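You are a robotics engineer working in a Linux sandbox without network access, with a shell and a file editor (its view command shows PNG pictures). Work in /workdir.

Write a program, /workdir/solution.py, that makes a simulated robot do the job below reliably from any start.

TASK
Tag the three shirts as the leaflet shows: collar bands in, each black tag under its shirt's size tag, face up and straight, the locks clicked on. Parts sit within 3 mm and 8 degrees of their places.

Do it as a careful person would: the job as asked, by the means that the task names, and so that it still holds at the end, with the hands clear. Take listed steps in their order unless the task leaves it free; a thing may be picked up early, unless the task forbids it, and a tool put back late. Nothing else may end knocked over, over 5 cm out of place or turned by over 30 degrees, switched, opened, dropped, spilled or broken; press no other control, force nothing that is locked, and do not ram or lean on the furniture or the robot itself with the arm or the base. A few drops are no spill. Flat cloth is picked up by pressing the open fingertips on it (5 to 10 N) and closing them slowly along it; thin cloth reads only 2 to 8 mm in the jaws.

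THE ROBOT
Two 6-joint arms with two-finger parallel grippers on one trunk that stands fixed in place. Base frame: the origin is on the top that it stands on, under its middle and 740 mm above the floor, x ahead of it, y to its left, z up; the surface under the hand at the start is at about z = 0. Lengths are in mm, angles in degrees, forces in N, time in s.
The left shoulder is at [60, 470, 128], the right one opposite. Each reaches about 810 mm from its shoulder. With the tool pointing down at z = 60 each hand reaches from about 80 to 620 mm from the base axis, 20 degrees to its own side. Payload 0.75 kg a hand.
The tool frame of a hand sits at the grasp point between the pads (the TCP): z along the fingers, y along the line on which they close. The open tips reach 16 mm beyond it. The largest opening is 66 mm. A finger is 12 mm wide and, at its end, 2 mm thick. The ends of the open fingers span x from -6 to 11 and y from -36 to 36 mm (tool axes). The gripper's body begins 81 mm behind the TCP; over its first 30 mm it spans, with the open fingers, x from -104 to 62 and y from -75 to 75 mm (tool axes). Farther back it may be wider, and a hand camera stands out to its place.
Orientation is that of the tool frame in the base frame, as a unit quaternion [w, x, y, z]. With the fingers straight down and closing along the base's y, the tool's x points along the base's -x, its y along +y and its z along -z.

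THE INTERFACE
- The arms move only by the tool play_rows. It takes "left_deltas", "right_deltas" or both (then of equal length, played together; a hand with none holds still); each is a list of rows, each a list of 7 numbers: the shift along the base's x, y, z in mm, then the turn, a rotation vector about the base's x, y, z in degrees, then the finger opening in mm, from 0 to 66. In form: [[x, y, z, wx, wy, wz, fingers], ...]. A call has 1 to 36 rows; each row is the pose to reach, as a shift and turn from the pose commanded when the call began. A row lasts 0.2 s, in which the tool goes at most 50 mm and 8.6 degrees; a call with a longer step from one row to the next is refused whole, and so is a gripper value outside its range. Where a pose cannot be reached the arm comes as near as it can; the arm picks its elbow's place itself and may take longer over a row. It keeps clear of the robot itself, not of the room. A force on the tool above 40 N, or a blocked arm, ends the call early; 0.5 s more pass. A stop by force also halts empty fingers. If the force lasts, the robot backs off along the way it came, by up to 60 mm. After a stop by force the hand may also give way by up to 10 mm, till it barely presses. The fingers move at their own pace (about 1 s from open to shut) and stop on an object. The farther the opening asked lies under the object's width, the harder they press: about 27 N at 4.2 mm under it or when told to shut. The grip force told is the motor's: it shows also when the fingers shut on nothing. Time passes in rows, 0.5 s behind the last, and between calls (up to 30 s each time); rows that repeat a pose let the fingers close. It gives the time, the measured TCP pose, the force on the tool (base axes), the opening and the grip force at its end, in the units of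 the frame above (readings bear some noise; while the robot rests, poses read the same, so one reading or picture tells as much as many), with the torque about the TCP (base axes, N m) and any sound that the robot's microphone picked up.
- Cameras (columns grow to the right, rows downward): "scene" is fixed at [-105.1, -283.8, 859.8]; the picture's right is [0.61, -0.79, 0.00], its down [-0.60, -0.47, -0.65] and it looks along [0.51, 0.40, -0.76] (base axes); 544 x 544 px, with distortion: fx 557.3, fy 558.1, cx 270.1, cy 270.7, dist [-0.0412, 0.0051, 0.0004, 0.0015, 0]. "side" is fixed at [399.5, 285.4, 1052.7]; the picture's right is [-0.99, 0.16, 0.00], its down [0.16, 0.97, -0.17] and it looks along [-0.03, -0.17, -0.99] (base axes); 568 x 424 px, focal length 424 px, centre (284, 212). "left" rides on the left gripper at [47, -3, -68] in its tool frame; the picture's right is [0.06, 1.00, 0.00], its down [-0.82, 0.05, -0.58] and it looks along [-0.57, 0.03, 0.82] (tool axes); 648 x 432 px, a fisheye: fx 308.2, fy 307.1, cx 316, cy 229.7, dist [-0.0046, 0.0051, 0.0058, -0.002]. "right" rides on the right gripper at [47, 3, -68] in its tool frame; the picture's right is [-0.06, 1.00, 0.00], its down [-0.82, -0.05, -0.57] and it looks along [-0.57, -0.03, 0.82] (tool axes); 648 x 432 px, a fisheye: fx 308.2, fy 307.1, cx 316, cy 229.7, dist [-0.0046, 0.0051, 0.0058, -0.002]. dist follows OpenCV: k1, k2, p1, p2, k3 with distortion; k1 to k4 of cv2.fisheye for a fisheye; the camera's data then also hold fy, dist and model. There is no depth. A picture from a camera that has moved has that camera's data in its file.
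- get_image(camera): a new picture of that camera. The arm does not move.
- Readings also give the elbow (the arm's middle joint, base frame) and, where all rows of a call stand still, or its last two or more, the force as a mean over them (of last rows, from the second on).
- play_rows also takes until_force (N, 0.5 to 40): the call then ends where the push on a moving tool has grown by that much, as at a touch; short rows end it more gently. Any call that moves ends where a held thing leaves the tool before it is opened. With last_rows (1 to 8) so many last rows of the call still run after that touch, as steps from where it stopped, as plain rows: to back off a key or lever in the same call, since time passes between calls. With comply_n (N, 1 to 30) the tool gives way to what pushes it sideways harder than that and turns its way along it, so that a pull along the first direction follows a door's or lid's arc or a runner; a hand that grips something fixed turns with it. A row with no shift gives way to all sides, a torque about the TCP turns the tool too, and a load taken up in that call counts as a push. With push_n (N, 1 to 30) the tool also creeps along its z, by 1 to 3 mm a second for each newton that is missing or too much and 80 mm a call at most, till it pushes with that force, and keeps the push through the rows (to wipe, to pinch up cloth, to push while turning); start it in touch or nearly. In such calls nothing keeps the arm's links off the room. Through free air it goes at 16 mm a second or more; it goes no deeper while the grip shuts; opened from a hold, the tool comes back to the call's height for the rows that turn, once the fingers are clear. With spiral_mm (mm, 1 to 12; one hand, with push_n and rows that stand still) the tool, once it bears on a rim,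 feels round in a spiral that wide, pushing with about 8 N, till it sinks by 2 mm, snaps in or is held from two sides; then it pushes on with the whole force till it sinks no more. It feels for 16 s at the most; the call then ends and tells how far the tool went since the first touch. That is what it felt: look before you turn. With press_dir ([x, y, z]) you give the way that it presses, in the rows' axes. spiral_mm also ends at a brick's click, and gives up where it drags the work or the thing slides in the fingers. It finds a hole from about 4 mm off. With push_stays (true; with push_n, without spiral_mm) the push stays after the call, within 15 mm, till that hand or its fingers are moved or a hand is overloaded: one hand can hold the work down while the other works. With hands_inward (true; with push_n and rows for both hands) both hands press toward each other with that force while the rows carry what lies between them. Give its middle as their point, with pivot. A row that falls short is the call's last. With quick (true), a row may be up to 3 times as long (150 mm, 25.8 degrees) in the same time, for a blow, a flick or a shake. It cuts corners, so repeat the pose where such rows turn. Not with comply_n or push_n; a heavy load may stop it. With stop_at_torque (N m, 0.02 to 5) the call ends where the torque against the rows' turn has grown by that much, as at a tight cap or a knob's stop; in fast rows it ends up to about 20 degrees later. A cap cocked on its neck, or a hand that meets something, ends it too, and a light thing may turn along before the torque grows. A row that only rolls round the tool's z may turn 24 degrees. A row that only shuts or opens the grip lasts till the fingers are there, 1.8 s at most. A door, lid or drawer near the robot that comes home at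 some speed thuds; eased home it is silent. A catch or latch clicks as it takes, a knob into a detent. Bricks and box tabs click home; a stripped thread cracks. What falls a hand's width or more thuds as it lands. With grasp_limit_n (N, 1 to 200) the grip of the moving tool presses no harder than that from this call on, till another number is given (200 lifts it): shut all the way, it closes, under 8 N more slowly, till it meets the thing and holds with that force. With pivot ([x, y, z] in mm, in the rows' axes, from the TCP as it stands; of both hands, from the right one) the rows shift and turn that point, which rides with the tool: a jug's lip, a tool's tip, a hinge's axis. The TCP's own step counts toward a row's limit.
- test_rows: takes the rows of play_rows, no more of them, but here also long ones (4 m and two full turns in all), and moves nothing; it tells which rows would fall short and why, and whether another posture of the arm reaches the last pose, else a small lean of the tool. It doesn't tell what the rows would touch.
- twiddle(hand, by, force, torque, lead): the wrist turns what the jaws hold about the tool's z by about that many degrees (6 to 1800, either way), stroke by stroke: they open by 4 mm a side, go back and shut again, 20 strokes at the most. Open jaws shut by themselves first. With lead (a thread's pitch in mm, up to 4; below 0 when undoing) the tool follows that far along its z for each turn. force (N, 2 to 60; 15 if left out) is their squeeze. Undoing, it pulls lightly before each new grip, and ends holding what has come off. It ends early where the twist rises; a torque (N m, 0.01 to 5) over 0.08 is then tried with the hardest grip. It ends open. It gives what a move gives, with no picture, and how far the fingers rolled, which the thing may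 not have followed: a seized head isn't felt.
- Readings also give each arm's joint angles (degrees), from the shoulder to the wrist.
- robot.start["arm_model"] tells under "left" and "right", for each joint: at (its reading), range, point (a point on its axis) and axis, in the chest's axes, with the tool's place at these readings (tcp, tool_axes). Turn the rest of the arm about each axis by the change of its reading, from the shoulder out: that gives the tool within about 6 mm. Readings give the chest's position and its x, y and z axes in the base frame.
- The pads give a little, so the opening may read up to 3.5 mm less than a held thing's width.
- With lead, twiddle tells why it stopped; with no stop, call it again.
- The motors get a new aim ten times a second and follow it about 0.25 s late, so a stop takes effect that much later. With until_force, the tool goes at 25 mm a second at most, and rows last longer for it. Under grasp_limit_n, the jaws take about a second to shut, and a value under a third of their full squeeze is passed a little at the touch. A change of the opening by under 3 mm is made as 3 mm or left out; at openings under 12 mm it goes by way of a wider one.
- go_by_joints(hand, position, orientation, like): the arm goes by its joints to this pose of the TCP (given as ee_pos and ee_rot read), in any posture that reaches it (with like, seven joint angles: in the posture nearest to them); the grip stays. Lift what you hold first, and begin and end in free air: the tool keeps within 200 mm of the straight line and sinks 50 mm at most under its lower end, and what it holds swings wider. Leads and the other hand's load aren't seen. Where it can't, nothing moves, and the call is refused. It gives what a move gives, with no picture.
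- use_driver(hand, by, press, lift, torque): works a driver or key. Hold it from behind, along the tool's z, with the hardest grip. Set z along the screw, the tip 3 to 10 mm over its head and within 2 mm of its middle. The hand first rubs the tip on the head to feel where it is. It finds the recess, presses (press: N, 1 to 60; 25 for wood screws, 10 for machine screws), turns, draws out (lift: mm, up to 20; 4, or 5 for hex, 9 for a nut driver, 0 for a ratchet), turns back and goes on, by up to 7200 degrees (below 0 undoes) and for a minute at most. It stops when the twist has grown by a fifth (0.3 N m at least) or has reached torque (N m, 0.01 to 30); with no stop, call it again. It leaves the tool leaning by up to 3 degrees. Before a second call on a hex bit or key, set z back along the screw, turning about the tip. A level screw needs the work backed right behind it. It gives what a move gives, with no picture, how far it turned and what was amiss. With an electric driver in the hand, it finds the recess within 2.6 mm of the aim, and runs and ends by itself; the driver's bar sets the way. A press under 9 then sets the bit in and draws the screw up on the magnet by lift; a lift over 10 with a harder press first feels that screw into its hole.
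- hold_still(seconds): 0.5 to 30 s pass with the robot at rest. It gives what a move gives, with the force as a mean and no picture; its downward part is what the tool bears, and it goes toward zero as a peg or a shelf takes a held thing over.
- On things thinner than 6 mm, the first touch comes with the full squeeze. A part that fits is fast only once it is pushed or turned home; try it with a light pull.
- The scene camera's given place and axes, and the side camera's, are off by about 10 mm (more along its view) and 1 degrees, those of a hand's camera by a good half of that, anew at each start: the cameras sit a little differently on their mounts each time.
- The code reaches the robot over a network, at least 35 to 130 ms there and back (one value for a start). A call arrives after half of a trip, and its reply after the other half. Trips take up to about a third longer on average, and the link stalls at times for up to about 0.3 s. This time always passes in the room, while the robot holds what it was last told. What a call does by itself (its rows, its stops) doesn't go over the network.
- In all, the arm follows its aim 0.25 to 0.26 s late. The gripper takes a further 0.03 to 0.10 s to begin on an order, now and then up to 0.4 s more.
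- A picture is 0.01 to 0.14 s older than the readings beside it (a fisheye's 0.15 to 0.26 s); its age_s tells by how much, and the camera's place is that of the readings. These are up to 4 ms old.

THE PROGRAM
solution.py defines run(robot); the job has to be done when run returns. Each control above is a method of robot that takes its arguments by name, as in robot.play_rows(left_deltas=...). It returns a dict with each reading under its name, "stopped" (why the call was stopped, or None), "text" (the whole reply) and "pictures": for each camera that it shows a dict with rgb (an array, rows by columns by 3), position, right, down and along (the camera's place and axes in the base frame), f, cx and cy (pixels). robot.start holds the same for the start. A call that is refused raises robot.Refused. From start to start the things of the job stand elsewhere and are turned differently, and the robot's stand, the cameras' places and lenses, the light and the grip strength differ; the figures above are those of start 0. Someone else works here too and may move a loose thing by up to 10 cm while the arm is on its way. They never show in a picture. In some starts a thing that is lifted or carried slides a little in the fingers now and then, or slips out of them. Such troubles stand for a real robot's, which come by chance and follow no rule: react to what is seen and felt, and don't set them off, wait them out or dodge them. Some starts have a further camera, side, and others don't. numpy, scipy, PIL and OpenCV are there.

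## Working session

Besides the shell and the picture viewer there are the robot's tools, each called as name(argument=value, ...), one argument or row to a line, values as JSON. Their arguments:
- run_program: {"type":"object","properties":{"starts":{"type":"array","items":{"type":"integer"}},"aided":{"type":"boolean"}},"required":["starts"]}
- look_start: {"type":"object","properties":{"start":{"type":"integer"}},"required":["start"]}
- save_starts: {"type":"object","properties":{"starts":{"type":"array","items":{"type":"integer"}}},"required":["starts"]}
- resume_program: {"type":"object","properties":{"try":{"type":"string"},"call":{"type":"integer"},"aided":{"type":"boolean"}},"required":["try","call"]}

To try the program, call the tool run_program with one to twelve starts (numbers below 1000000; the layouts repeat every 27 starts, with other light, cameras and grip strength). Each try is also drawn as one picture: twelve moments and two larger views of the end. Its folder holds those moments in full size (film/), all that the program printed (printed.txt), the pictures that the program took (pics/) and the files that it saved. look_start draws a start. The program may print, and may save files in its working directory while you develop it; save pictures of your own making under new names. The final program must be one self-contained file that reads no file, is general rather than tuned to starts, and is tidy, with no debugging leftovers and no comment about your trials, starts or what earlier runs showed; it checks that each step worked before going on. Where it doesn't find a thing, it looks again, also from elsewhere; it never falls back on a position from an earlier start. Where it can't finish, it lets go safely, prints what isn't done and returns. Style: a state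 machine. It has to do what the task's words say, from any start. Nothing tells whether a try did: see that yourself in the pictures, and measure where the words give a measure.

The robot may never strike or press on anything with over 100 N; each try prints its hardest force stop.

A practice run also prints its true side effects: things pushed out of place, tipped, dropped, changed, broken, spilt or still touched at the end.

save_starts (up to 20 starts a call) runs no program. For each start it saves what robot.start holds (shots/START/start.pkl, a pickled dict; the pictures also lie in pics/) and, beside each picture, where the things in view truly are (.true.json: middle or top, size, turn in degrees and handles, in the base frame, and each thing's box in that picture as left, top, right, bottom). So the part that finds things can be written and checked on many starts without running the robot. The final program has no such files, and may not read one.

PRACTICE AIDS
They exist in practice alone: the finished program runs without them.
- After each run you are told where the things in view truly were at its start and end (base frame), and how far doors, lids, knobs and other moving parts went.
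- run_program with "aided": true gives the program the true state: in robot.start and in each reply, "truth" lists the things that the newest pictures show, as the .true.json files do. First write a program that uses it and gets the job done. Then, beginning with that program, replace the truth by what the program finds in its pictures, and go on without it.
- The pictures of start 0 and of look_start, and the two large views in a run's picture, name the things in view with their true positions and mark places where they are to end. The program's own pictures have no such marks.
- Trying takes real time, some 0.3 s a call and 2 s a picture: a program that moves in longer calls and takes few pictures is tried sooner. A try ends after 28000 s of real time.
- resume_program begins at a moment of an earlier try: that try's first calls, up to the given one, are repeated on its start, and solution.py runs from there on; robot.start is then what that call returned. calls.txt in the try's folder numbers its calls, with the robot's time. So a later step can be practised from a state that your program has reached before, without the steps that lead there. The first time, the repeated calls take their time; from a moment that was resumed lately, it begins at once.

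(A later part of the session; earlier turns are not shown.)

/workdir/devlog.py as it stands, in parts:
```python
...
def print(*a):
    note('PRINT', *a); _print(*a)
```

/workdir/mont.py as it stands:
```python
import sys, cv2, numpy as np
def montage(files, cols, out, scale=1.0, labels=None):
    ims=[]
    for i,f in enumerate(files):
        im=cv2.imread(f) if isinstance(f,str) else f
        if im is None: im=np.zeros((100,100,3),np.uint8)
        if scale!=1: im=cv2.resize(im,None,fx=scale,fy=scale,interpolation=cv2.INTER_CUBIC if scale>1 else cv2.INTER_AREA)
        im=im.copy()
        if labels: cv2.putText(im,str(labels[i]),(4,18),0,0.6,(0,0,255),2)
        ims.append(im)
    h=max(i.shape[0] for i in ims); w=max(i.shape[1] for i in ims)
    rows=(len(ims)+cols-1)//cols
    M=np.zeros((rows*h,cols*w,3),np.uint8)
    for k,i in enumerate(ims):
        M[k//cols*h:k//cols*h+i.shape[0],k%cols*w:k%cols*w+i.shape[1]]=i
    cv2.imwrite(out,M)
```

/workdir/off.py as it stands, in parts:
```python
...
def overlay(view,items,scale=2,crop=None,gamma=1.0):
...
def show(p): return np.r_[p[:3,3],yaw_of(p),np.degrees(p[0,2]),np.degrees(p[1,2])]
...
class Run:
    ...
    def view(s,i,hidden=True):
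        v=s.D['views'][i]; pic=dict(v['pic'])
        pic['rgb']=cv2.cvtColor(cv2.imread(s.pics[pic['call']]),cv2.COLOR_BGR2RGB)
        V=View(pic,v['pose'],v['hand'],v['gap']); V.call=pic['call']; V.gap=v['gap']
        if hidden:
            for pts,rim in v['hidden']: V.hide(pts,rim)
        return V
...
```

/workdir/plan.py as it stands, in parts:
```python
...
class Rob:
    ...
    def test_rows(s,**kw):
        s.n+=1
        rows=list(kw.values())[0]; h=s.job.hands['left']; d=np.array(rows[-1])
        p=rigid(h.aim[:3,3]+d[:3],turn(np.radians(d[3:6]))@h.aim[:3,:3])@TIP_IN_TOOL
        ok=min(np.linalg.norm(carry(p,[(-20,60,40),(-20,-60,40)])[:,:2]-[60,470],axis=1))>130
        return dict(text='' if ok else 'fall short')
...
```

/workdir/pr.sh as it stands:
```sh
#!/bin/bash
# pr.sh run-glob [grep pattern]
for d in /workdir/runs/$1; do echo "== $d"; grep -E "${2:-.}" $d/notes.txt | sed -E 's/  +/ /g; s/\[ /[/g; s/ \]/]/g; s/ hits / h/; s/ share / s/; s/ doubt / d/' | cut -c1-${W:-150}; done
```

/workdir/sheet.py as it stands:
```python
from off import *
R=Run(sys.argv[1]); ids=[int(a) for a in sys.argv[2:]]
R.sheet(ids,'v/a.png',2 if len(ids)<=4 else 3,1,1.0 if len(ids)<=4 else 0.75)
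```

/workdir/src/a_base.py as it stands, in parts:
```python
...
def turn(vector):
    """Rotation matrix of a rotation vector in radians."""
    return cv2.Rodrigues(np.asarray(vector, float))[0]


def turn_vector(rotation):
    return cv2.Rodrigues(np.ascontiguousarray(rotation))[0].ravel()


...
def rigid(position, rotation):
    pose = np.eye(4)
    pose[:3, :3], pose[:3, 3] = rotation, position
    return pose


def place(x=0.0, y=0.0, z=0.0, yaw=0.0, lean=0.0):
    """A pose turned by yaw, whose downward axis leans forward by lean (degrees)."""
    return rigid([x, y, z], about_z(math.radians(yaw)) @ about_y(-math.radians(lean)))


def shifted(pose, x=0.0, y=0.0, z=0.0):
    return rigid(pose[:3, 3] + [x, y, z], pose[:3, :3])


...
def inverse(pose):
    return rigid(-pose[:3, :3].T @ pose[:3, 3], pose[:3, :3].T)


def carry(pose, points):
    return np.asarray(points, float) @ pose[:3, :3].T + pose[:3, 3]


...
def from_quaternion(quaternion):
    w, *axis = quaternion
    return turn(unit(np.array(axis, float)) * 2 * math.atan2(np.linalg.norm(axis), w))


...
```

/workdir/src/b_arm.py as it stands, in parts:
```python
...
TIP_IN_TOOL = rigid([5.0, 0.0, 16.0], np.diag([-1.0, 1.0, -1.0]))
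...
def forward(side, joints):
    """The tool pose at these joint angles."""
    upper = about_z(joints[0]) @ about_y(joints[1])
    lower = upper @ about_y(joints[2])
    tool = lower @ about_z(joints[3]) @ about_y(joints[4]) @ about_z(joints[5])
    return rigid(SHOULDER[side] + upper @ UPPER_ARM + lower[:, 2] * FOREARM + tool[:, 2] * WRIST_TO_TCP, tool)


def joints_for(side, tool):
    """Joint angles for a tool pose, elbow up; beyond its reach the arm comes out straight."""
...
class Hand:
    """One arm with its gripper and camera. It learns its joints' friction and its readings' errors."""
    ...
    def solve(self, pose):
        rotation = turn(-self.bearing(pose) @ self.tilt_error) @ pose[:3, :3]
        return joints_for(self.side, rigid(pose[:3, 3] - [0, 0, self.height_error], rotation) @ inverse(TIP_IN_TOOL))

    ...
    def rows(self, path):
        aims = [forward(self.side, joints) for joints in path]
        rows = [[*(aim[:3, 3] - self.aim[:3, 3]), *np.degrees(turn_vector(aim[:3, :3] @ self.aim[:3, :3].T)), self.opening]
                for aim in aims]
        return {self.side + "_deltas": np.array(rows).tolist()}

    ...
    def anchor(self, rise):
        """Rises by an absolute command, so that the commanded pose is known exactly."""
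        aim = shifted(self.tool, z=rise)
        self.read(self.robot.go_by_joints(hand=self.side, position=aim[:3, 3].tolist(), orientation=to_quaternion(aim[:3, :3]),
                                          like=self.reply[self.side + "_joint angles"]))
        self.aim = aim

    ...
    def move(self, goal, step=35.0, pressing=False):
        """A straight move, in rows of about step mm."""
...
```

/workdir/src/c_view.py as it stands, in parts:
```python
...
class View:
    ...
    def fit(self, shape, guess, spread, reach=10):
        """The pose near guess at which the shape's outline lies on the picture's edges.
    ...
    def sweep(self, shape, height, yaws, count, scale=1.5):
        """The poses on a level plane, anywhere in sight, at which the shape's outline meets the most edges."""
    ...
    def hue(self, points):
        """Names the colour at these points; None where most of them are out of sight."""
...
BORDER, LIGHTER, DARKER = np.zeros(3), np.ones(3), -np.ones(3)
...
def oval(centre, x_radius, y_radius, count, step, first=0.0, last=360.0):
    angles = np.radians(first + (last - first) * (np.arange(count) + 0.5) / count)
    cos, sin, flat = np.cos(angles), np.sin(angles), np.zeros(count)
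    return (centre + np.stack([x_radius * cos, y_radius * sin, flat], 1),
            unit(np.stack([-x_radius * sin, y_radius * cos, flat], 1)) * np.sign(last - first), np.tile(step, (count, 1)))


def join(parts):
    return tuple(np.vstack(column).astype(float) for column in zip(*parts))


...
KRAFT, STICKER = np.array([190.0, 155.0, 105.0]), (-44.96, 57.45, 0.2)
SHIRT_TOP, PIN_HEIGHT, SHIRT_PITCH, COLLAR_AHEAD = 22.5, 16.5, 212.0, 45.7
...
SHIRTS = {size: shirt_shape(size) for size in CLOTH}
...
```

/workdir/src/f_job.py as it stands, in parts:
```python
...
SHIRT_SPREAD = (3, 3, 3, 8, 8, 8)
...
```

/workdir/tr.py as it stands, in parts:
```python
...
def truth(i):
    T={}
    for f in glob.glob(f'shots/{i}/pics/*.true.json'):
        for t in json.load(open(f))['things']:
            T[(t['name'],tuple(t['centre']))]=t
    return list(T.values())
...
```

```bash
cd /workdir && cat plan.py fnd.py; ls 022_start4 022_start4/film | head -40; ls shots | wc -l; cat shots/4/*.true.json 2>/dev/null | head -c 600; ls shots/4 shots/4/pics
```

```text
from off import *
import sys
import off; off.note=lambda *a: None
class Rob:
    def __init__(s,i): s.start=tr.start(i); s.n=0
    def test_rows(s,**kw):
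        s.n+=1
        rows=list(kw.values())[0]; h=s.job.hands['left']; d=np.array(rows[-1])
        p=rigid(h.aim[:3,3]+d[:3],turn(np.radians(d[3:6]))@h.aim[:3,:3])@TIP_IN_TOOL
        ok=min(np.linalg.norm(carry(p,[(-20,60,40),(-20,-60,40)])[:,:2]-[60,470],axis=1))>130
        return dict(text='' if ok else 'fall short')
for i in range(27):
    r=Rob(i); job=Job(r); r.job=job
    for t in tr.truth(i):
        n, (x, y, z), yaw = t['name'], t['centre'], t['yaw'] + 90
        if n == 'shirt board':
            for size, dy in ((6, 212), (4, 0), (8, -212)): job.shirts[size] = Shirt(size, place(x, y, SHIRT_TOP, yaw) @ place(38, dy))
        elif n == 'collar band': job.parts.append(Part(BANDS, place(x, y, 20, wrap(yaw, 180))))
        elif n == 'tag lock': job.parts.append(Part(LOCKS, place(x, y, 19)))
        elif n.endswith(' tag'):
            k = BLACK_TAGS if 'black' in n else SIZE_TAGS[dict(six=6, four=4, eight=8)[n.split()[1]]]
            job.parts.append(Part(k, place(x, y, 14.5, yaw) @ place(-k.middle)))
    out=[]; t0=time.time()
    try:
        while job.choose()==job.pick:
            L,p=job.leg,job.part
            lean=-np.degrees(np.arcsin((about_z(-math.radians(yaw_of(L.grip)))@L.grip[:3,:3])[0,2]))
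            lw=min(L.hand.leeway(p.pose@L.turned@L.grip),L.hand.leeway(L.shirt.pose@L.spot@L.grip))
            out.append(f"{p.kind.name[:1] if p.kind in (BANDS,LOCKS,BLACK_TAGS) else p.kind.name[5]}{L.hand.side[0].upper()}{lean:.0f}"+(f"y{yaw_of(L.spot@L.grip):.0f}" if abs(yaw_of(L.spot@L.grip))>1 else '')+('>' if L.final else '~')+str(L.shirt.size)+('!%d'%lw if lw<14 else ''))
            if L.final: L.shirt.wears.append(p.kind); job.parts.remove(p)
            else: p.pose,p.shirt=L.shirt.pose@L.spot,L.shirt
    except Setback as e: out.append(str(e)+str(len(job.parts)))
    print(i,len(out),' '.join(out),'%d tests %.0fs'%(r.n,time.time()-t0))
from off import *
def truths(T):
    out=[]
    for t in T:
        n,(x,y,z),yaw=t['name'],t['centre'],t['yaw']+90
        if n=='shirt board': out+=[(('shirt',s),place(x,y,SHIRT_TOP,yaw)@place(38,dy)) for s,dy in ((6,212),(4,0),(8,-212))]
        elif n=='collar band': out.append((BANDS.name,place(x,y,20,wrap(yaw,180))))
        elif n=='tag lock': out.append((LOCKS.name,place(x,y,19)))
        elif n.endswith(' tag'):
            k=BLACK_TAGS if 'black' in n else SIZE_TAGS[dict(six=6,four=4,eight=8)[n.split()[1]]]
            out.append((k.name,place(x,y,14.5,yaw)@place(-k.middle)))
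    return out
if __name__=='__main__':
  rows=[]
  for i in map(int,sys.argv[2:]):
    class Rb: start=tr.start(i)
    T=truths(tr.truth(i))
    for side in ('left','right'):
        H=Hand(Rb,side); pic=Rb.start['pictures'][side]
        c=calibrate(H,[pic]); 
        if c.hits>50: H.mount=inverse(c.pose)@H.mount
        V=View(pic,H.pose@H.mount,H.pose); t0=time.time()
        def log(name,f,col=None):
            d=min(apart(p,f.pose) for n,p in T if n==name); rows.append((i,side,name,d,f.hits,f.share,f.in_sight.mean(),f.pose,col,apart(f.pose,V.pose)))
        fits=[]
        for s in SHIRTS:
            for p in V.sweep(SHIRTS[s],SHIRT_TOP,range(-16,17,4),2):
                f=V.fit(SHIRTS[s],p,SHIRT_SPREAD,9); fits.append(f); log(('shirt',s),f,V.colour(carry(f.pose,oval((-45,57.5,0),13,13,12,BORDER)[0])))
        f=max(fits,key=lambda f:f.hits)
        if f.hits<60: print(i,side,'no shirt'); continue
        H.learn_level(f.pose,SHIRT_TOP); V=View(pic,H.pose@H.mount,H.pose)
        for k in [BANDS,BLACK_TAGS,*SIZE_TAGS.values(),LOCKS]:
            yaws={BANDS:range(-90,90,15),LOCKS:[0]}.get(k,range(-12,13,4))
            for p in V.sweep(k.shape,k.rests[0],yaws,12 if k is LOCKS else 6):
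                f=V.fit(k.shape,p,(1,1,k.loose[2],5,5,2),4)
                if k is LOCKS: col=V.colour(carry(f.pose,oval((0,0,0),4.3,4.3,10,BORDER)[0])),V.colour(carry(f.pose,oval((0,0,0),16,16,16,BORDER)[0]))
                elif k is BANDS: col=None
                else: col=V.colour(carry(f.pose,line((k.foot+12,-22,0),(k.foot+12,22,0),12,BORDER)[0])),V.colour(carry(f.pose,line((-3,-22,0),(-3,22,0),12,BORDER)[0]))
                log(k.name,f,col)
    print(i,'%.1fs'%(time.time()-t0),end='; ',flush=True)
  pickle.dump(rows,open(sys.argv[1],'wb'))
40
shots/4:
pics
start.pkl

shots/4/pics:
000_left.json
000_left.png
000_left.true.json
000_right.json
000_right.png
000_right.true.json
000_scene.json
000_scene.png
000_scene.true.json
000_side.json
000_side.png
000_side.true.jsonls: cannot access '022_start4': No such file or directory
ls: cannot access '022_start4/film': No such file or directory
```

```bash
cd /workdir && ls runs | tail -12; W=140 ./pr.sh '022_start4' '.' | head -70; ls runs/022_start4 runs/022_start4/film; du -sh runs
```

```text
016_start4
016_start5
017_start3
018_start3
019_start0
020_start0
021_start1
021_start2
022_start2
022_start3
022_start4
022_start5
== /workdir/runs/022_start4
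c8 v0 fingers left h96 s1.00 d0.18/0.23 [-2.6 2.7 -1.2 -0.3 -0.2 -0.4]
c14 v1 fingers right h96 s1.00 d0.20/0.24 [5.2 -1.6 -6.7 0.5 -0.2 0.5]
c16 v2 spot shirt 8 h177 s1.00 d0.49/0.30 [312.6 -162.1 24.2 -4.8 -1.4 -2.]
c16 v2 spot shirt 4 h136 s1.00 d0.59/0.33 [330.4 50.3 29.1 -4.7 -1.7 -1.8]
c18 v11 spot black tag h72 s0.88 d1.16/0.52 [532.6 16.2 15.6 -1.4 0.2 -0.2]
c18 v13 spot size 4 tag h106 s1.00 d0.97/0.56 [526.4 -66.8 15.8 -1. 0.3 -0.7]
c18 v15 spot lock h42 s0.84 d1.77/0.95 [476.5 -188. 18.3 -0. 0. -0.2]
c18 v15 spot lock h46 s0.92 d1.73/0.94 [511. -230.2 18.5 -0. 0. -0.1]
c21 v17 spot collar band h128 s0.95 d1.16/0.66 [188.4 455. 21. -24.8 -1. -1.9]
c21 v17 spot collar band h108 s0.79 d1.48/0.88 [284.2 480.9 22.7 -10.6 -1.1 -2.1]
c21 v21 spot lock h40 s0.80 d1.92/0.98 [419.8 267.9 19.6 -0. 0. -0.1]
c23 v24 spot black tag h72 s0.88 d0.94/0.80 [539.2 173.9 20.2 4.1 -1.3 -1.]
c23 v25 spot size 6 tag h106 s1.00 d0.93/0.68 [540. 91. 23.4 3.7 -2.4 0.7]
c23 v26 spot size 8 tag h82 s0.87 d1.27/0.63 [529.5 257.9 16.6 5.5 -0.1 -1.1]
c25 v28 spot collar band h125 s0.99 d0.72/0.71 [394.7 429.1 22.7 -20.4 -1. -0.5]
c25 v29 spot black tag h82 s1.00 d0.72/0.75 [541.2 342.4 19.7 3.5 -1.3 -0.2]
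c31 v32 PRINT Setback: not all shirts are in sight
c33 v33 spot shirt 4 h169 s1.00 d0.50/0.29 [324.1 45. 21.1 -4.8 -0.1 -0.1]
c33 v33 spot shirt 8 h161 s0.99 d0.56/0.32 [306.1 -166.5 23.4 -4.9 0.1 0.1]
c35 v34 spot shirt 6 h76 s0.40 d1.14/0.40 [499.8 25.2 25.1 0.8 1.2 0.2]
c38 v35 spot shirt 6 h199 s1.00 d0.49/0.24 [351.1 266.5 27.5 1.6 -2.3 -1.8]
c52 v35 choose collar band left grip [0. 32. -6. -0. -10. 0.] turn -0 -> 4 [-95. -55. 19. -0.] final False
c54 v36 part collar band h131 s0.96 d0.31/0.62 [0.9 3.6 -0.2 1. -0.8 0.2]
c56 v37 part collar band h104 s0.91 d0.31/0.59 [0. -0.7 0.4 -0.7 0.2 0.7]
c60 v37 gap 2.3
c62 v38 held collar band h76 s0.99 d0.42/0.59 [-1. 1.4 0.6 -2.8 0.1 -0.4]
c65 v39 held collar band h67 s0.86 d0.51/0.66 [-0.1 0.1 0.1 -1.1 -0. 0.]
c65 v39 shirt 4 h88 s1.00 d0.35/0.35 [3.8 -7.5 1. 5.9 -0. 1.1]
c67 v40 held collar band h76 s0.97 d0.46/0.60 [0.1 0.1 -0.1 -0.4 0.1 0.2]
c84 v40 choose collar band right grip [0. 32. -6. -0. -10. 0.] turn -0 -> 8 [46. 0. 20. -0.] final True
c88 v41 part collar band h135 s0.99 d0.29/0.63 [-9. 15.4 2.3 -4.3 0.3 -0.2]
c90 v42 part collar band h114 s0.97 d0.27/0.44 [-0.5 0.2 -0.3 -0.3 -0. 0.3]
c94 v42 gap 3.0
c96 v43 held collar band h73 s0.94 d0.43/0.68 [-0.5 1.3 0.6 -0.1 -0.2 0.6]
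c99 v44 held collar band h75 s0.97 d0.39/0.59 [-0. -0. 0. 0.3 0.1 -0.]
c99 v44 shirt 8 h105 s0.99 d0.47/0.46 [2.9 2.6 1. 0.5 0.7 -0.3]
c102 v45 held collar band h72 s0.94 d0.40/0.62 [-0. 0.1 -0. -0.7 -0. 0.1]
c102 v45 shirt 8 h84 s0.97 d0.64/0.70 [1.6 1.7 -0.2 -0.2 0.3 0.3]
c105 v46 held collar band h56 s0.98 d0.89/0.95 [-0. -0.1 -0.1 0.6 0.1 -0.1]
c105 v46 shirt 8 h77 s0.93 d0.60/0.69 [-0.1 0.2 -0.2 0.1 0. 0.]
c105 v46 band [0.1 -0.5 4.7 0.7 0.1 -0.3]
c111 v47 shirt 8 h152 s1.00 d0.22/0.21 [-1. -0.7 0.6 0.3 -0.4 -0.5]
c111 v48 check collar band h115 s0.99 d0.55/1.55 [0.4 0.2 0.5 0.4 -0.2 -0.] [([363.0, -174.0, 32.0], -94.0, 0)]
c120 v48 choose collar band left grip [0. 32. -6. -0. 20. 0.] turn -0 -> 4 [46. 0. 20. -0.] final True
c123 v49 part collar band h100 s1.00 d0.43/0.67 [6.2 13.9 -1.6 0.8 0.3 -3.1]
c125 v50 part collar band h80 s1.00 d0.43/1.47 [2. -3.1 -0.1 -0.6 -0.8 0.5]
c128 v50 gap 3.0
c130 v51 held collar band h58 s0.95 d0.60/1.34 [2.8 0.7 0.4 2.6 -0.1 0.7]
c133 v52 held collar band h60 s0.98 d0.59/1.41 [0.1 0. 0.2 0.1 -0.2 -0.3]
c133 v52 shirt 4 h82 s1.00 d0.80/0.78 [2.9 7.8 -6.4 -0.1 0.5 -4.]
c136 v53 held collar band h53 s0.85 d0.69/1.54 [0.2 0.1 0.8 -0. 1. -1.5]
c136 v53 shirt 4 h41 s0.53 d0.46/0.66 [-0.8 -2.8 2. 0. -4.9 -1.7]
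c142 v54 held collar band h55 s0.93 d0.57/2.38 [-0.2 -0. 0.4 -0.8 1.7 2.8]
c142 v54 shirt 4 h37 s0.54 d0.75/1.74 [-0.3 0.3 -0. 0. -0.3 1.4]
c142 v54 band [0.4 -0.6 5.1 -0.7 1.7 1.3]
c148 v55 shirt 4 h63 s0.44 d0.65/0.88 [-2.5 -6.2 0.2 0.1 -2.9 5.]
c148 v55 PRINT Setback: shirt 4 is not where it was
c151 v57 lost [375.3 38.7 46.6 0.9 -0.5 0.5] [('collar band', [373.0, 40.0, 38.0], -93.0, 12), ('collar band', [292.0, 471.0, 10.0], -105.0,
c158 v62 spot shirt 8 h175 s1.00 d0.48/0.30 [309.9 -168.1 23.9 -4.8 -0.4 0.3]
c158 v62 spot shirt 4 h140 s1.00 d0.61/0.33 [327.6 44.1 20.4 -4.8 -0.7 0.6]
c163 v66 spot shirt 6 h206 s1.00 d0.49/0.23 [330.2 247.3 10.2 1.5 3.8 4.1]
c173 v75 PRINT Setback: not all parts are in sight and in reach
c175 v76 spot shirt 8 h206 s1.00 d0.47/0.25 [311.2 -167.9 21.9 -4.7 -0.1 0.1]
c175 v76 spot shirt 4 h143 s1.00 d1.31/0.41 [328.5 44.5 19.4 -4.8 -0.2 0.4]
c180 v80 spot shirt 6 h165 s1.00 d0.53/0.28 [333.9 260.4 21.6 1.4 0.3 -0.7]
c182 v82 spot shirt 6 h57 s0.28 d1.09/0.47 [518.3 46.7 15.9 8.2 0.1 1.6]
c192 v91 PRINT Setback: not all parts are in sight and in reach
c194 v92 spot shirt 8 h174 s0.99 d0.48/0.30 [308.8 -166.8 23.2 -4.7 -0. -0.1]
c194 v92 spot shirt 4 h143 s1.00 d0.61/0.33 [326.5 45.5 20.9 -4.8 -0.4 0.]
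runs/022_start4:
calls.txt
film
film.png
log.pkl
notes.txt
pics
printed.txt
solution.py

runs/022_start4/film:
00_0s.png
01_18s.png
02_44s.png
03_63s.png
04_87s.png
05_105s.png
06_132s.png
07_156s.png
08_193s.png
09_230s.png
10_288s.png
11_327s.png
652M	runs
```

```bash
cd /workdir && python3 sheet.py 022_start4 52 53 54 55
```

```text
(no output)
```

View /workdir/v/a.png

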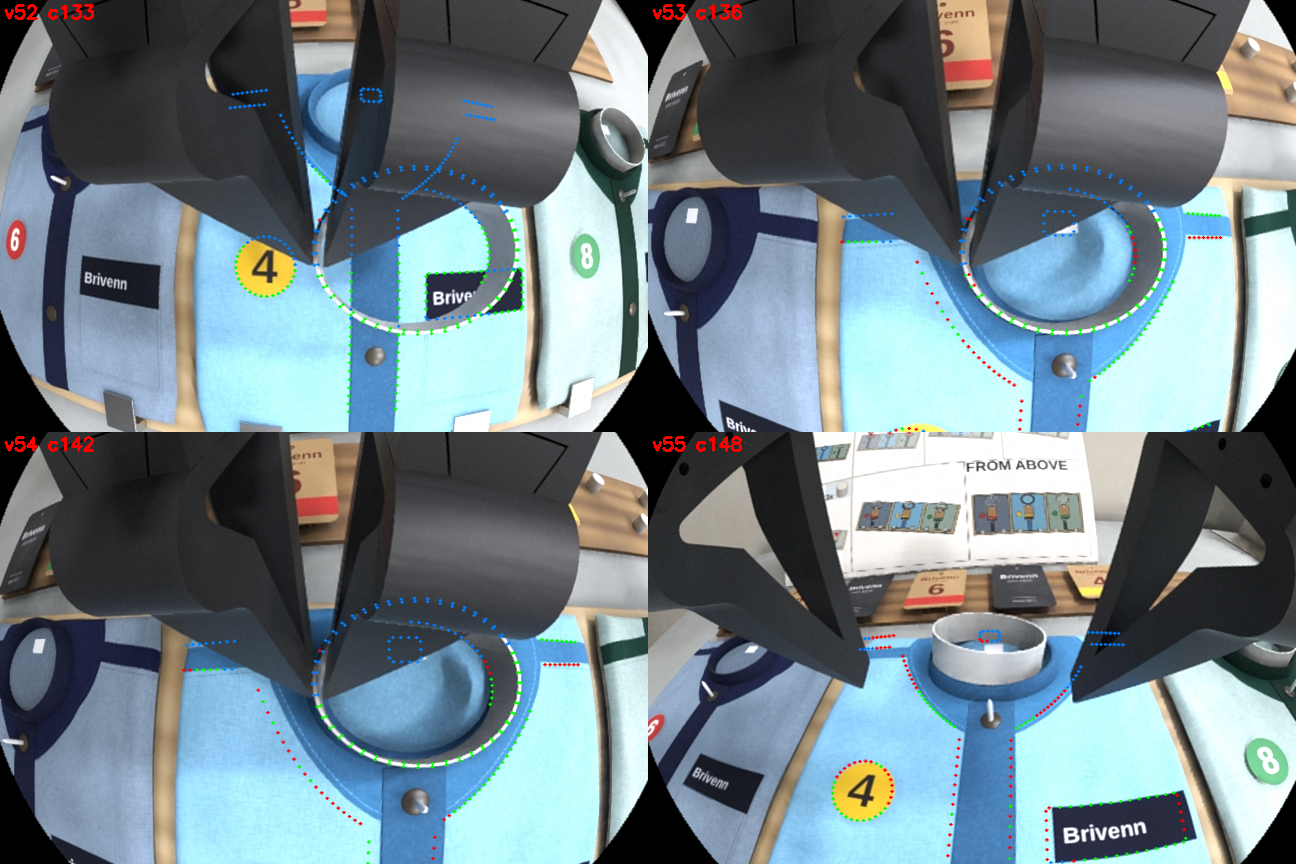

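```bash
cd /workdir && cat tr.py; cat > kcal.py <<'E'
from off import *
from scipy.optimize import least_squares
def board(i):
    t=[t for t in tr.truth(i) if t['name']=='shirt board'][0]
    return place(*t['centre'][:2],SHIRT_TOP,t['yaw']+90)
def gather(name):
    R=Run(name); out=[]
    calls=R.D['calls']
    for f in R.fits:
        if not (f['shape'] or '').startswith('SHIRTS') or f['share']<0.92 or f['hits']<70: continue
        v=R.D['views'][f['view']]; c=v['pic'].get('call')
        if c is None: continue
        side=calls[c-1][1]['camera']
        r=next(calls[k][2] for k in range(c-1,-1,-1) if side+'_ee_pos' in calls[k][2])
        tool=rigid(r[side+'_ee_pos'],from_quaternion(r[side+'_ee_rot']))
        out.append(dict(side=side,size=int(f['shape'][7]),tool=tool,q=joints_for(side,tool),cam=inverse(f['pose'])@v['pose'],view=f['view'],gap=v['gap'],doubt=f['doubt'],td=f['tilt_doubt'],mount=inverse(v['hand'])@v['pose']))
    return R,out
if __name__=='__main__':
  for name in sys.argv[1:]:
    R,O=gather(name); st=int(name.split('start')[1]); B=board(st)
    for side in ('left','right'):
        D=[o for o in O if o['side']==side]
        if len(D)<5: continue
        def res(x,raw=False):
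            out=[]
            for o in D:
                S=B@place(*x[6:9]*[1,1,0],x[8])@place(38,{6:212,4:0,8:-212}[o['size']])
                true=S@o['cam']@inverse(o['mount'])
                pred=forward(side,o['q']+np.radians(x[:6]))@TIP_IN_TOOL@rigid([0,0,0],turn(np.radians(x[9:12])))
                out.append(np.r_[true[:3,3]-pred[:3,3],np.degrees(turn_vector(true[:3,:3]@pred[:3,:3].T))])
            out=np.array(out)
            if raw: return out
            return np.r_[(out/[1,1,1,.4,.4,.4]).ravel(),x[:6]/5,x[6:9]/0.5,x[9:12]/0.5]
        x=least_squares(res,np.zeros(12),loss='soft_l1').x
        print(name,side,len(D),'dq',x[:6].round(1),'b',x[6:9].round(1),'m',x[9:].round(1)); print('   raw mean',res(0*x,True).mean(0).round(1),'sd',res(0*x,True).std(0).round(1),' fit sd',res(x,True).std(0).round(1))
        if os.environ.get('V')==side:
            for o,a,b in zip(D,res(0*x,True),res(x,True)): print(o['view'],o['size'],np.degrees(o['q']).round(0),a.round(1),b.round(1))
E
V=left python3 kcal.py 022_start4; python3 kcal.py 021_start1 022_start2 022_start3 020_start0
```

```text
import json,glob,pickle
def truth(i):
    T={}
    for f in glob.glob(f'shots/{i}/pics/*.true.json'):
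        for t in json.load(open(f))['things']:
            T[(t['name'],tuple(t['centre']))]=t
    return list(T.values())
def start(i): return pickle.load(open(f'shots/{i}/start.pkl','rb'))
022_start4 left 8 dq [ 1.4  0.1 -0.1 -2.8  0.7  6.1] b [ 0.1 -0.2  0.2] m [-0.6 -0.1 -0. ]
   raw mean [-1.8  2.4 -0.3 -1.1  2.7 -4.3] sd [1.6 1.8 1.2 1.3 0.3 0.2]  fit sd [0.3 0.6 0.8 0.2 0.2 0. ]
35 6 [-51. -21. 119.   4.  79. -51.] [-3.3 -0.1 -0.6 -1.7  2.4 -4.5] [ 0.2 -0.3 -0.6 -0.2 -0.  -0. ]
39 4 [-68.  27.  78.  12.  71. -70.] [ 1.   6.2 -2.   0.1  2.7 -4. ] [-0.2  1.2 -0.1 -0.1 -0.   0. ]
52 4 [-54.  32.  70. -13.  90. -51.] [ 0.4  2.6  2.2 -4.1  2.3 -4. ] [-0.8  0.9 -1.  -0.4 -0.4 -0. ]
66 6 [-64. -11. 110.  13.  80. -66.] [-3.   2.8 -1.3 -0.   3.2 -4.2] [ 0.  -0.   0.2  0.1  0.   0.1]
80 6 [-65.  -3. 101.   7.  78. -66.] [-1.7  2.5  0.3 -0.5  2.9 -4.4] [ 0.2 -0.2  1.1  0.   0.2  0. ]
96 6 [-60. -12. 112.   7.  77. -61.] [-2.8  1.9 -0.4 -0.7  2.8 -4.4] [0.1 0.  0.2 0.  0.1 0. ]
112 6 [-53. -21. 120.   7.  78. -54.] [-3.3  0.5 -1.1 -1.1  2.6 -4.4] [ 0.4 -0.2 -0.5 -0.  -0.   0. ]
128 6 [-65.  -2. 101.   7.  79. -67.] [-2.   2.6  0.5 -0.5  2.9 -4.5] [-0.1 -0.2  1.2  0.1  0.1 -0. ]
022_start4 right 18 dq [-1.1  0.6 -0.6  0.4  1.7 -2.2] b [-0.1 -0.2 -0.9] m [-0.4  0.4  0. ]
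   raw mean [ 7.2 -6.8 -1.1 -2.   1.3  1.7] sd [0.7 0.7 1.2 0.2 0.2 0.2]  fit sd [0.6 0.7 1.1 0.1 0.2 0.1]
021_start1 left 24 dq [-0.1 -0.1  0.1  2.5  0.5  0.1] b [-0.4  4.8  0.2] m [-0.1  0.3 -0. ]
   raw mean [ 4.8  0.8  1.1  1.8 -1.  -1.4] sd [2.  1.1 1.3 0.4 0.7 0.4]  fit sd [0.5 0.7 0.6 0.2 0.3 0.1]
021_start1 right 18 dq [-0.9 -0.5 -0.1  2.9 -0.4 -2. ] b [-0.   0.  -0.5] m [0.3 0.1 0. ]
   raw mean [-0.2  2.   2.5  2.   2.1  0.9] sd [0.6 0.9 1.2 0.2 0.4 0.6]  fit sd [0.7 0.7 0.8 0.1 0.2 0.1]
022_start2 left 22 dq [ 0.1  0.1 -0.1  1.3  0.3 -0.3] b [-0.4  2.9  0.2] m [-0.2 -0.2 -0. ]
   raw mean [ 3.6 -0.2  0.2  0.6 -0.9 -0.3] sd [1.6 0.6 0.5 0.2 0.4 0.3]  fit sd [0.7 0.7 0.4 0.2 0.2 0.1]
022_start2 right 14 dq [-0.7  0.7 -0.5 -0.3  1.7 -2. ] b [-0.1 -0.1 -0.8] m [-0.6 -0.3  0. ]
   raw mean [ 6.9 -6.7 -2.3 -2.9 -0.   1.7] sd [0.6 0.9 0.9 0.2 0.2 0.1]  fit sd [0.4 0.8 0.6 0.1 0.2 0.1]
022_start3 left 17 dq [ 1.3 -0.2 -0.1 -0.4  1.3 -1.4] b [-0.2  0.5  1.6] m [ 0.4  0.1 -0. ]
   raw mean [8.2 7.  1.2 0.8 0.7 1.6] sd [1.3 1.  1.  0.2 0.2 0.2]  fit sd [0.7 0.6 0.7 0.2 0.2 0.1]
022_start3 right 19 dq [-0.2  0.  -0.1  2.5 -1.6 -0.4] b [0.2 0.3 1. ] m [ 0.4 -0.6 -0. ]
   raw mean [-6.6  7.4 -1.   2.8  1.  -1.2] sd [1.3 1.3 1.  0.2 0.4 0.4]  fit sd [0.5 0.5 0.6 0.1 0.2 0.1]
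020_start0 left 8 dq [ 1.2 -0.1  0.1 -0.8  0.  -0.2] b [-0.2  0.3  0.1] m [ 0.7  0.2 -0. ]
   raw mean [ 3.8  3.3 -0.3  0.3  0.9  1.6] sd [2.1 0.8 1.  0.3 0.2 0.2]  fit sd [0.6 0.7 0.8 0.2 0.2 0.1]
020_start0 right 11 dq [-0.7 -0.2  0.1  2.3 -0.7 -1.9] b [ 0.   0.1 -0.6] m [ 0.3 -0.5  0. ]
   raw mean [-0.1  2.9  0.3  1.9  1.   1.5] sd [0.9 1.3 0.7 0.3 0.1 0.5]  fit sd [0.7 0.9 0.5 0.2 0.2 0.1]
```

```bash
cd /workdir && cat > t.py <<'E'
from off import *
R=Run('022_start4')
V=R.view(16)
print(V.call,show(V.hand))
t0=time.time()
for scale in (1.5,2.5,3.5):
  gs=V.sweep(SHIRTS[4],SHIRT_TOP,range(-20,21,4),6,scale)
  print(scale,time.time()-t0)
  for g in gs:
    f=V.fit(SHIRTS[6],g,SHIRT_SPREAD,9)
    print(show(g)[:4],V.hue(carry(g,oval(STICKER,11,11,12,BORDER)[0])),f.hits,round(f.share,2),show(f.pose).round(1))
cv2.imwrite('v/a.png',overlay(V,[(SHIRTS[6],g) for g in gs[:3]],1.5))
E
python3 t.py
```

```text
21 [228.16 219.4  168.44  -0.    -4.81   0.  ]
1.5 0.14238572120666504
[351.48 264.51  22.5   -0.  ] None 193 1.0 [346.4 263.2  28.6   1.5  -2.6  -1.3]
[363.48 267.51  22.5    4.  ] None 102 0.55 [360.  265.5  20.7   2.5   2.6  -1.6]
[337.98 270.51  22.5    8.  ] white 193 1.0 [346.4 263.2  28.6   1.5  -2.6  -1.3]
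[354.48  50.01  22.5   -0.  ] None 106 0.99 [351.8  51.5  26.5   1.5  -2.4  -1.6]
[336.48 257.01  22.5   -4.  ] kraft 53 0.27 [334.2 258.2  30.5  -2.2  -2.4  -5.1]
[490.98 204.51  22.5  -16.  ] kraft 74 0.36 [487.8 207.5  25.5 -12.6  -1.2  -0.9]
2.5 0.2711374759674072
[350.48 263.51  22.5   -0.  ] 6 193 1.0 [346.4 263.2  28.6   1.5  -2.6  -1.3]
[362.98 261.01  22.5   -4.  ] white 68 0.36 [362.4 261.1  20.2  -0.7   3.   -0.3]
[362.98 273.51  22.5    4.  ] None 78 0.42 [357.2 266.4  26.3   3.1  -1.6   2.5]
[485.48 201.01  22.5  -20.  ] black 51 0.25 [491.  198.1  21.4 -20.4  -0.6   0.3]
[335.48 271.01  22.5    8.  ] white 193 1.0 [346.4 263.2  28.6   1.5  -2.5  -1.3]
[487.98 343.51  22.5   20.  ] None 42 0.26 [486.5 344.7  21.4  22.1   0.2   2.1]
3.5 0.3731412887573242
[348.98 261.51  22.5   -0.  ] 6 193 1.0 [346.4 263.2  28.6   1.5  -2.6  -1.3]
[359.48 261.51  22.5   -0.  ] white 193 1.0 [346.4 263.2  28.6   1.5  -2.6  -1.3]
[352.48 272.01  22.5    4.  ] 6 193 1.0 [346.4 263.2  28.6   1.5  -2.6  -1.3]
[485.48 202.01  22.5  -20.  ] black 51 0.25 [489.8 196.9  22.3 -21.7  -0.1   0.8]
[338.48 272.01  22.5    8.  ] white 193 1.0 [346.4 263.2  28.6   1.5  -2.6  -1.3]
[485.48 219.51  22.5  -16.  ] kraft 67 0.33 [489.5 216.1  22.1 -19.5  -2.1   1.9]
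```

View /workdir/v/a.png

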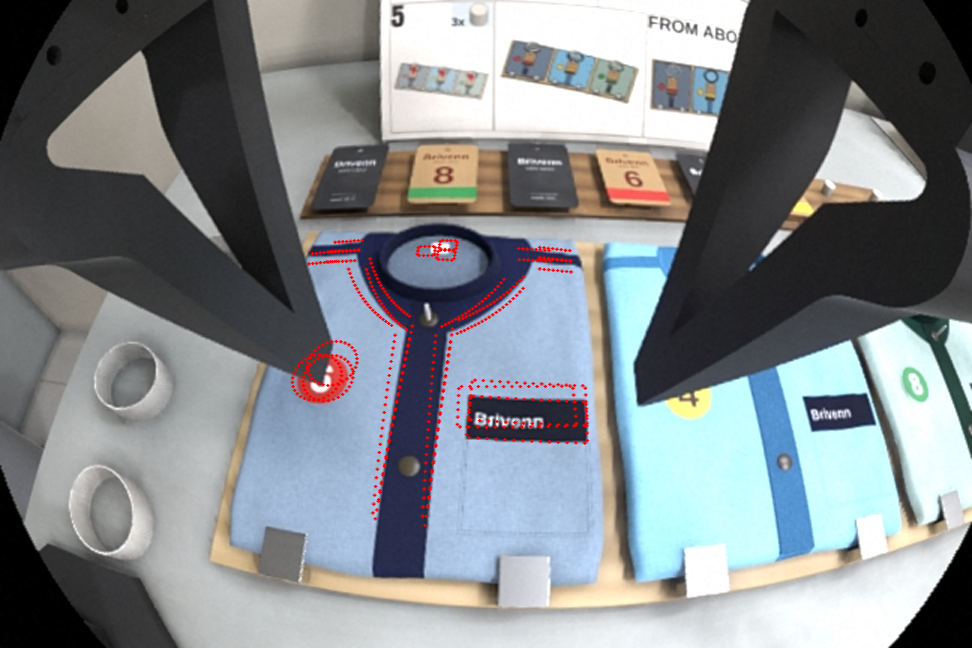

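```bash
cd /workdir && cat mk.sh; cp solution.py sol_022.py; cat src/a_base.py src/b_arm.py src/c_view.py > solution.py; cat >> solution.py <<'E'
def run(robot):
    hand = Hand(robot, "left"); hand.anchor(30); hand.move(place(300, 400, 170, 0, 5))
    texts = set()
    for bearing in (0, 55):
      for yaw in (0, 30, 60, 90, -60):
        out = []
        for lean in (10, 0, -10, -20, -30, -40):
            lo, hi = 60, 220
            for _ in range(6):
                r = (lo + hi) / 2
                pose = place(60, 470, 0, bearing) @ place(r, 0, 14, yaw, lean)
                t = robot.test_rows(**hand.rows([hand.solve(shifted(pose, z=100)), hand.solve(pose)]))["text"]
                if "fall short" in t: lo = r; texts.add(t[:200].replace("\n", " "))
                else: hi = r
            out.append(round(hi))
        print(bearing, yaw, out)
    for t in list(texts)[:3]: print(t)
E
```

```text
#!/bin/bash
# mk.sh [script]  -> development build
cd /workdir; cat src/*.py $1 devlog.py > solution.py; python3 -m py_compile solution.py
```

run_program(
  starts=[5],
  aided=true,
)

```text
start 5: the program ran to its end; ended at 45 s after 362 calls; force stops 0; side effects: none; picture: runs/023_start5/film.png
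truly, at the start (base frame, mm): shirt board middle [280.0, 66.0, 20.0], turned -96.0 degrees; collar band middle [194.0, 463.0, 10.0], turned -108.0 degrees; black hang tag middle [517.0, 361.0, 14.0], turned -91.0 degrees; size six tag middle [516.0, 115.0, 14.0], turned -91.0 degrees; collar band middle [306.0, 505.0, 10.0], turned -89.0 degrees; black hang tag middle [515.0, 197.0, 14.0], turned -91.0 degrees; size four tag middle [517.0, -49.0, 14.0], turned -91.0 degrees; collar band middle [450.0, 482.0, 10.0], turned -74.0 degrees; black hang tag middle [513.0, 33.0, 14.0], turned -91.0 degrees; size eight tag middle [516.0, 279.0, 14.0], turned -91.0 degrees; tag lock middle [533.0, -129.0, 12.0], turned 89.0 degrees; tag lock middle [496.0, -171.0, 12.0], turned 89.0 degrees; tag lock middle [532.0, -213.0, 12.0], turned 89.0 degrees; tag rack middle [517.0, 81.0, 7.0], turned -91.0 degrees; tagging leaflet middle [688.0, 109.0, 133.0], turned -92.0 degrees; thumb nut middle [310.0, -425.0, 7.0], turned 90.0 degrees
truly, at the end (base frame, mm): shirt board middle [280.0, 66.0, 20.0], turned -96.0 degrees; collar band middle [194.0, 463.0, 10.0], turned -108.0 degrees; black hang tag middle [517.0, 361.0, 14.0], turned -91.0 degrees; size six tag middle [516.0, 115.0, 14.0], turned -91.0 degrees; collar band middle [306.0, 505.0, 10.0], turned -89.0 degrees; black hang tag middle [515.0, 197.0, 14.0], turned -91.0 degrees; size four tag middle [517.0, -49.0, 14.0], turned -91.0 degrees; collar band middle [450.0, 482.0, 10.0], turned -74.0 degrees; black hang tag middle [513.0, 33.0, 14.0], turned -91.0 degrees; size eight tag middle [516.0, 279.0, 14.0], turned -91.0 degrees; tag lock middle [533.0, -129.0, 12.0], turned 89.0 degrees; tag lock middle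 [496.0, -171.0, 12.0], turned 89.0 degrees; tag lock middle [532.0, -213.0, 12.0], turned 89.0 degrees; tag rack middle [517.0, 81.0, 7.0], turned -91.0 degrees; thumb nut middle [310.0, -425.0, 7.0], turned 90.0 degrees; eyelet middle [370.0, -425.0, 8.0], turned 90.0 degrees
0 0 [145, 135, 122, 118, 118, 118]
0 30 [170, 160, 150, 138, 135, 132]
0 60 [178, 172, 170, 162, 155, 148]
0 90 [170, 172, 172, 172, 175, 170]
0 -60 [178, 172, 168, 160, 152, 145]
55 0 [145, 132, 122, 118, 118, 118]
55 30 [155, 145, 135, 122, 120, 118]
55 60 [180, 170, 158, 145, 140, 140]
55 90 [178, 178, 178, 175, 168, 168]
55 -60 [180, 178, 172, 165, 158, 150]
left hand would fall short: row 2 (row 2: the arm would meet the robot's body; short by 31.0 mm and 0.0 degrees; no clear posture reaches the last pose from here; it does with the tool turned by [-30.
left hand would fall short: row 2 (row 2: the arm would meet the robot's body; short by 64.0 mm and 0.0 degrees; no clear posture reaches the last pose from here)
left hand would fall short: row 2 (row 2: the arm would meet the robot's body; short by 46.0 mm and 0.0 degrees; no clear posture reaches the last pose from here; it does with the tool turned by [-12.
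```

```bash
cd /workdir && cat > st.py <<'E'
import re,sys,glob,collections,numpy as np
D=collections.defaultdict(list)
for g in sys.argv[1:]:
  for d in sorted(glob.glob('runs/'+g)):
    for l in open(d+'/notes.txt'):
        m=re.match(r'c\d+ v(\d+) (.*?) hits (\d+) share ([\d.]+)',l)
        if m: D[re.sub(r'size \d','size',re.sub(r'shirt \d','shirt',m[2]))].append((float(m[4]),int(m[3]),d[5:].replace('_start',':')+'v'+m[1]))
for k,v in sorted(D.items()):
    v.sort(); print(f'{k:18s}',len(v),'med %.2f'%np.median([a[0] for a in v]),'minhits',min(a[1] for a in v),' '.join(f'{a[0]:.2f}/{a[1]}@{a[2]}' for a in v[:5]))
E
python3 st.py 021_start1 022_start2 022_start3; W=120 ./pr.sh '02[12]_start[123]' 'check' | cut -d' ' -f3- | cut -c1-110
```

```text
check black tag    9 med 0.86 minhits 55 0.84/69@022:2v85 0.85/55@022:3v70 0.85/56@022:3v78 0.85/57@022:3v86 0.86/64@021:1v96
check collar band  9 med 0.95 minhits 96 0.83/96@021:1v67 0.88/102@022:2v45 0.90/104@021:1v59 0.93/108@022:3v54 0.95/110@022:2v61
check lock         9 med 0.92 minhits 42 0.84/42@022:2v130 0.88/42@021:1v179 0.90/45@022:2v180 0.90/45@022:3v166 0.92/44@021:1v166
check size tag     9 med 0.93 minhits 86 0.91/96@022:2v98 0.92/86@021:1v109 0.92/97@022:2v106 0.93/99@022:3v107 0.93/99@022:3v99
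fingers left       3 med 1.00 minhits 95 0.99/95@022:2v0 1.00/96@021:1v0 1.00/96@022:3v0
fingers right      3 med 1.00 minhits 96 1.00/96@021:1v1 1.00/96@022:2v1 1.00/96@022:3v1
held black tag     39 med 0.92 minhits 40 0.56/40@022:3v74 0.70/49@022:2v65 0.71/49@022:3v75 0.74/51@022:3v76 0.77/54@022:2v67
held collar band   45 med 0.96 minhits 51 0.78/62@022:2v36 0.88/63@022:3v31 0.88/71@021:1v56 0.89/64@022:3v59 0.90/70@022:3v35
held lock          48 med 0.90 minhits 11 0.52/11@021:1v170 0.52/11@021:1v173 0.57/12@021:1v175 0.57/12@021:1v176 0.64/14@021:1v172
held size tag      45 med 0.87 minhits 64 0.64/64@022:3v95 0.78/69@022:3v103 0.79/69@021:1v112 0.80/70@022:2v102 0.82/72@021:1v113
part black tag     20 med 0.98 minhits 49 0.60/49@021:1v69 0.87/71@022:3v72 0.91/75@021:1v74 0.94/61@022:2v62 0.94/62@022:3v71
part collar band   26 med 0.95 minhits 30 0.27/30@022:3v42 0.89/105@022:2v33 0.90/103@022:3v29 0.90/122@021:1v52 0.91/106@021:1v40
part lock          31 med 0.90 minhits 19 0.38/19@022:2v144 0.44/22@022:2v155 0.44/22@022:3v133 0.48/24@022:2v132 0.58/29@022:2v131
part size tag      24 med 0.99 minhits 77 0.95/101@021:1v111 0.95/101@022:3v93 0.96/102@022:2v92 0.96/102@022:3v109 0.98/104@021:1v97
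shirt              146 med 0.98 minhits 46 0.82/71@022:3v76 0.84/64@021:1v107 0.86/65@022:2v67 0.88/63@022:2v96 0.88/71@022:3v38
spot black tag     9 med 0.90 minhits 69 0.84/69@021:1v24 0.84/69@022:3v23 0.90/74@022:2v11 0.90/74@022:2v24 0.90/74@022:2v24
spot collar band   10 med 0.92 minhits 71 0.83/101@022:3v17 0.85/115@022:3v17 0.85/116@021:1v17 0.88/77@021:1v35 0.90/123@021:1v28
spot lock          13 med 0.83 minhits 37 0.74/37@022:2v21 0.76/38@022:2v142 0.80/40@022:2v154 0.80/40@022:3v20 0.82/41@022:2v15
spot shirt         36 med 0.81 minhits 49 0.28/49@022:2v9 0.28/56@022:2v22 0.31/60@022:2v27 0.32/61@022:2v27 0.36/67@022:3v9
spot size tag      9 med 0.99 minhits 86 0.98/86@021:1v13 0.98/104@021:1v20 0.99/93@022:3v24 0.99/105@022:2v13 0.99/105@022:2v25

check collar band h112 s0.97 d0.48/1.65 [0.7 -0.2 0.6 -0. -0.2 0.1] [([392.0, -158.0, 32.0], -91.0, 0)]
check collar band h104 s0.90 d0.69/1.55 [0.5 -0.5 0.5 -1.3 -0.1 0.5] [([393.0, 54.0, 32.0], -91.0, 0)]
check collar band h96 s0.83 d0.67/1.68 [0.3 -0.2 0.4 -0.2 -0.3 0.2] [([394.0, 268.0, 32.0], -91.0, 0)]
check black tag h58 s0.89 d0.63/0.82 [-0.2 -1.2 -0.5 0. 0.3 0.1] [([308.0, -158.0, 25.0], -91.0, 0)]
check black tag h67 s0.92 d0.27/0.86 [0.7 -1.3 -0.3 -0. 0.2 0.2] [([310.0, 55.0, 25.0], -91.0, 0)]
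check black tag h64 s0.86 d0.29/0.85 [-0.7 -0. 0.1 0.2 -0.2 0.3] [([310.0, 269.0, 25.0], -90.0, 0)]
check size 8 tag h86 s0.92 d0.23/0.82 [-0.1 -1.2 -0.4 0.2 -0. 0.2] [([312.0, -158.0, 25.0], -90.0, 0)]
check size 4 tag h101 s0.95 d0.22/0.77 [-0.7 -0.8 0.5 -0. 0.9 0.] [([317.0, 55.0, 25.0], -91.0, 0)]
check size 6 tag h102 s0.96 d0.26/0.80 [0.1 0. 0.2 0.2 -0.2 0.4] [([317.0, 269.0, 25.0], -90.0, 0)]
check lock h46 s0.96 d0.38/0.10 [0.1 -0.2 0.4 -0. -0. 0.] [([349.0, 268.0, 35.0], 93.0, 0)]
check lock h44 s0.92 d0.38/0.10 [0.1 -0.1 0.2 -0. -0. 0.] [([346.0, -158.0, 35.0], 89.0, 0)]
check lock h42 s0.88 d0.39/0.10 [0.1 0. 0.2 -0. 0. -0.] [([347.0, 56.0, 35.0], 110.0, 0)]

check collar band h105 s0.91 d0.56/1.70 [-0. -1.2 0.4 0.6 -0.2 0.] [([362.0, 258.0, 32.0], -95.0, 0)]
check black tag h65 s0.80 d0.27/0.91 [-0.2 0.1 -0.1 -0.1 0. 0.4] [([279.0, 267.0, 25.0], -96.0, 0)]
check size 6 tag h101 s0.95 d0.27/0.78 [-0.3 0. -0.3 0.3 -0.1 0.6] [([285.0, 266.0, 25.0], -95.0, 0)]

check collar band h102 s0.88 d0.57/1.61 [0.8 0.1 0.3 0.2 -0.2 -0.2] [([324.0, -165.0, 32.0], -96.0, 0)]
check collar band h114 s0.98 d0.54/1.63 [0.7 -1.1 0.5 -0.3 -0.2 0.2] [([343.0, 46.0, 32.0], -96.0, 0)]
check collar band h110 s0.95 d0.56/1.76 [0.8 -1.2 0.2 0.3 0. -0.1] [([363.0, 258.0, 32.0], -96.0, 0)]
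check black tag h60 s0.87 d0.57/0.85 [1.5 -0. -0.6 0.3 0.5 0.1] [([241.0, -158.0, 25.0], -95.0, 0)]
check black tag h73 s0.89 d0.25/0.85 [0.2 -0.3 -0.2 0.1 0.1 0.7] [([260.0, 54.0, 25.0], -95.0, 0)]
check black tag h69 s0.84 d0.27/0.91 [0.1 0.5 -0.2 0.4 0. 0.5] [([280.0, 267.0, 25.0], -95.0, 0)]
check size 8 tag h96 s0.91 d0.25/0.82 [0.1 0.6 0.5 0.5 0.9 0.2] [([245.0, -157.0, 25.0], -95.0, 0)]
check size 4 tag h97 s0.92 d0.26/0.84 [-0.9 0. 0.8 0.2 1. 0.4] [([268.0, 54.0, 25.0], -95.0, 0)]
check size 6 tag h104 s0.98 d0.27/0.80 [0.8 1.1 -0.4 -0. -0.3 0.4] [([286.0, 267.0, 25.0], -95.0, 0)]
check lock h47 s0.94 d0.39/0.10 [0.1 -0.1 0.4 -0. -0. 0.] [([278.0, -161.0, 35.0], 84.0, 0)]
check lock h42 s0.84 d0.38/0.10 [0.1 -0.1 0.3 -0. 0. -0.] [([297.0, 51.0, 35.0], 88.0, 0)]
check lock h45 s0.90 d0.37/0.10 [0.1 -0.1 0.2 -0. -0. -0.] [([317.0, 263.0, 35.0], 86.0, 0)]

check collar band h110 s0.95 d0.57/1.58 [-0.5 -0.2 0.3 -0.8 -0.1 0.3] [([359.0, -163.0, 32.0], -86.0, 0)]
check collar band h108 s0.93 d0.49/1.63 [1.1 -0.2 0.2 -0.3 -0.2 0.3] [([343.0, 49.0, 32.0], -86.0, 0)]
check collar band h111 s0.96 d0.50/1.65 [0.3 -0.7 0.4 -0.2 -0.3 -0.] [([326.0, 261.0, 32.0], -86.0, 0)]
check black tag h55 s0.85 d0.70/0.91 [0.3 -0.2 -0.7 0.2 0.8 0.4] [([260.0, 43.0, 25.0], -86.0, 0)]
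check black tag h56 s0.85 d0.64/0.89 [-0.4 -0.6 -0.3 -0.1 0.1 0.1] [([276.0, -170.0, 25.0], -86.0, 0)]
check black tag h57 s0.85 d0.69/0.93 [0.7 -0. -0.2 0.1 0.1 0.2] [([243.0, 255.0, 25.0], -86.0, 0)]
check size 8 tag h99 s0.93 d0.25/0.82 [-1.2 0.2 0.5 -0.1 1.3 0.3] [([279.0, -169.0, 25.0], -86.0, 0)]
check size 4 tag h99 s0.93 d0.27/0.80 [0.7 0.7 1.1 0. 1.5 0.6] [([269.0, 45.0, 25.0], -86.0, 0)]
check size 6 tag h103 s0.97 d0.27/0.86 [0.3 0.4 -0.1 0.1 -0.1 0.5] [([249.0, 256.0, 25.0], -86.0, 0)]
check lock h46 s0.92 d0.38/0.10 [0.1 -0.1 0.2 -0. 0. -0.] [([297.0, 46.0, 35.0], 90.0, 0)]
check lock h48 s0.96 d0.37/0.10 [0.1 -0.1 0.3 -0. 0. -0.] [([313.0, -167.0, 35.0], 91.0, 0)]
check lock h45 s0.90 d0.41/0.10 [0.1 -0.2 0.3 -0. -0. -0.] [([280.0, 258.0, 35.0], 87.0, 0)]
```

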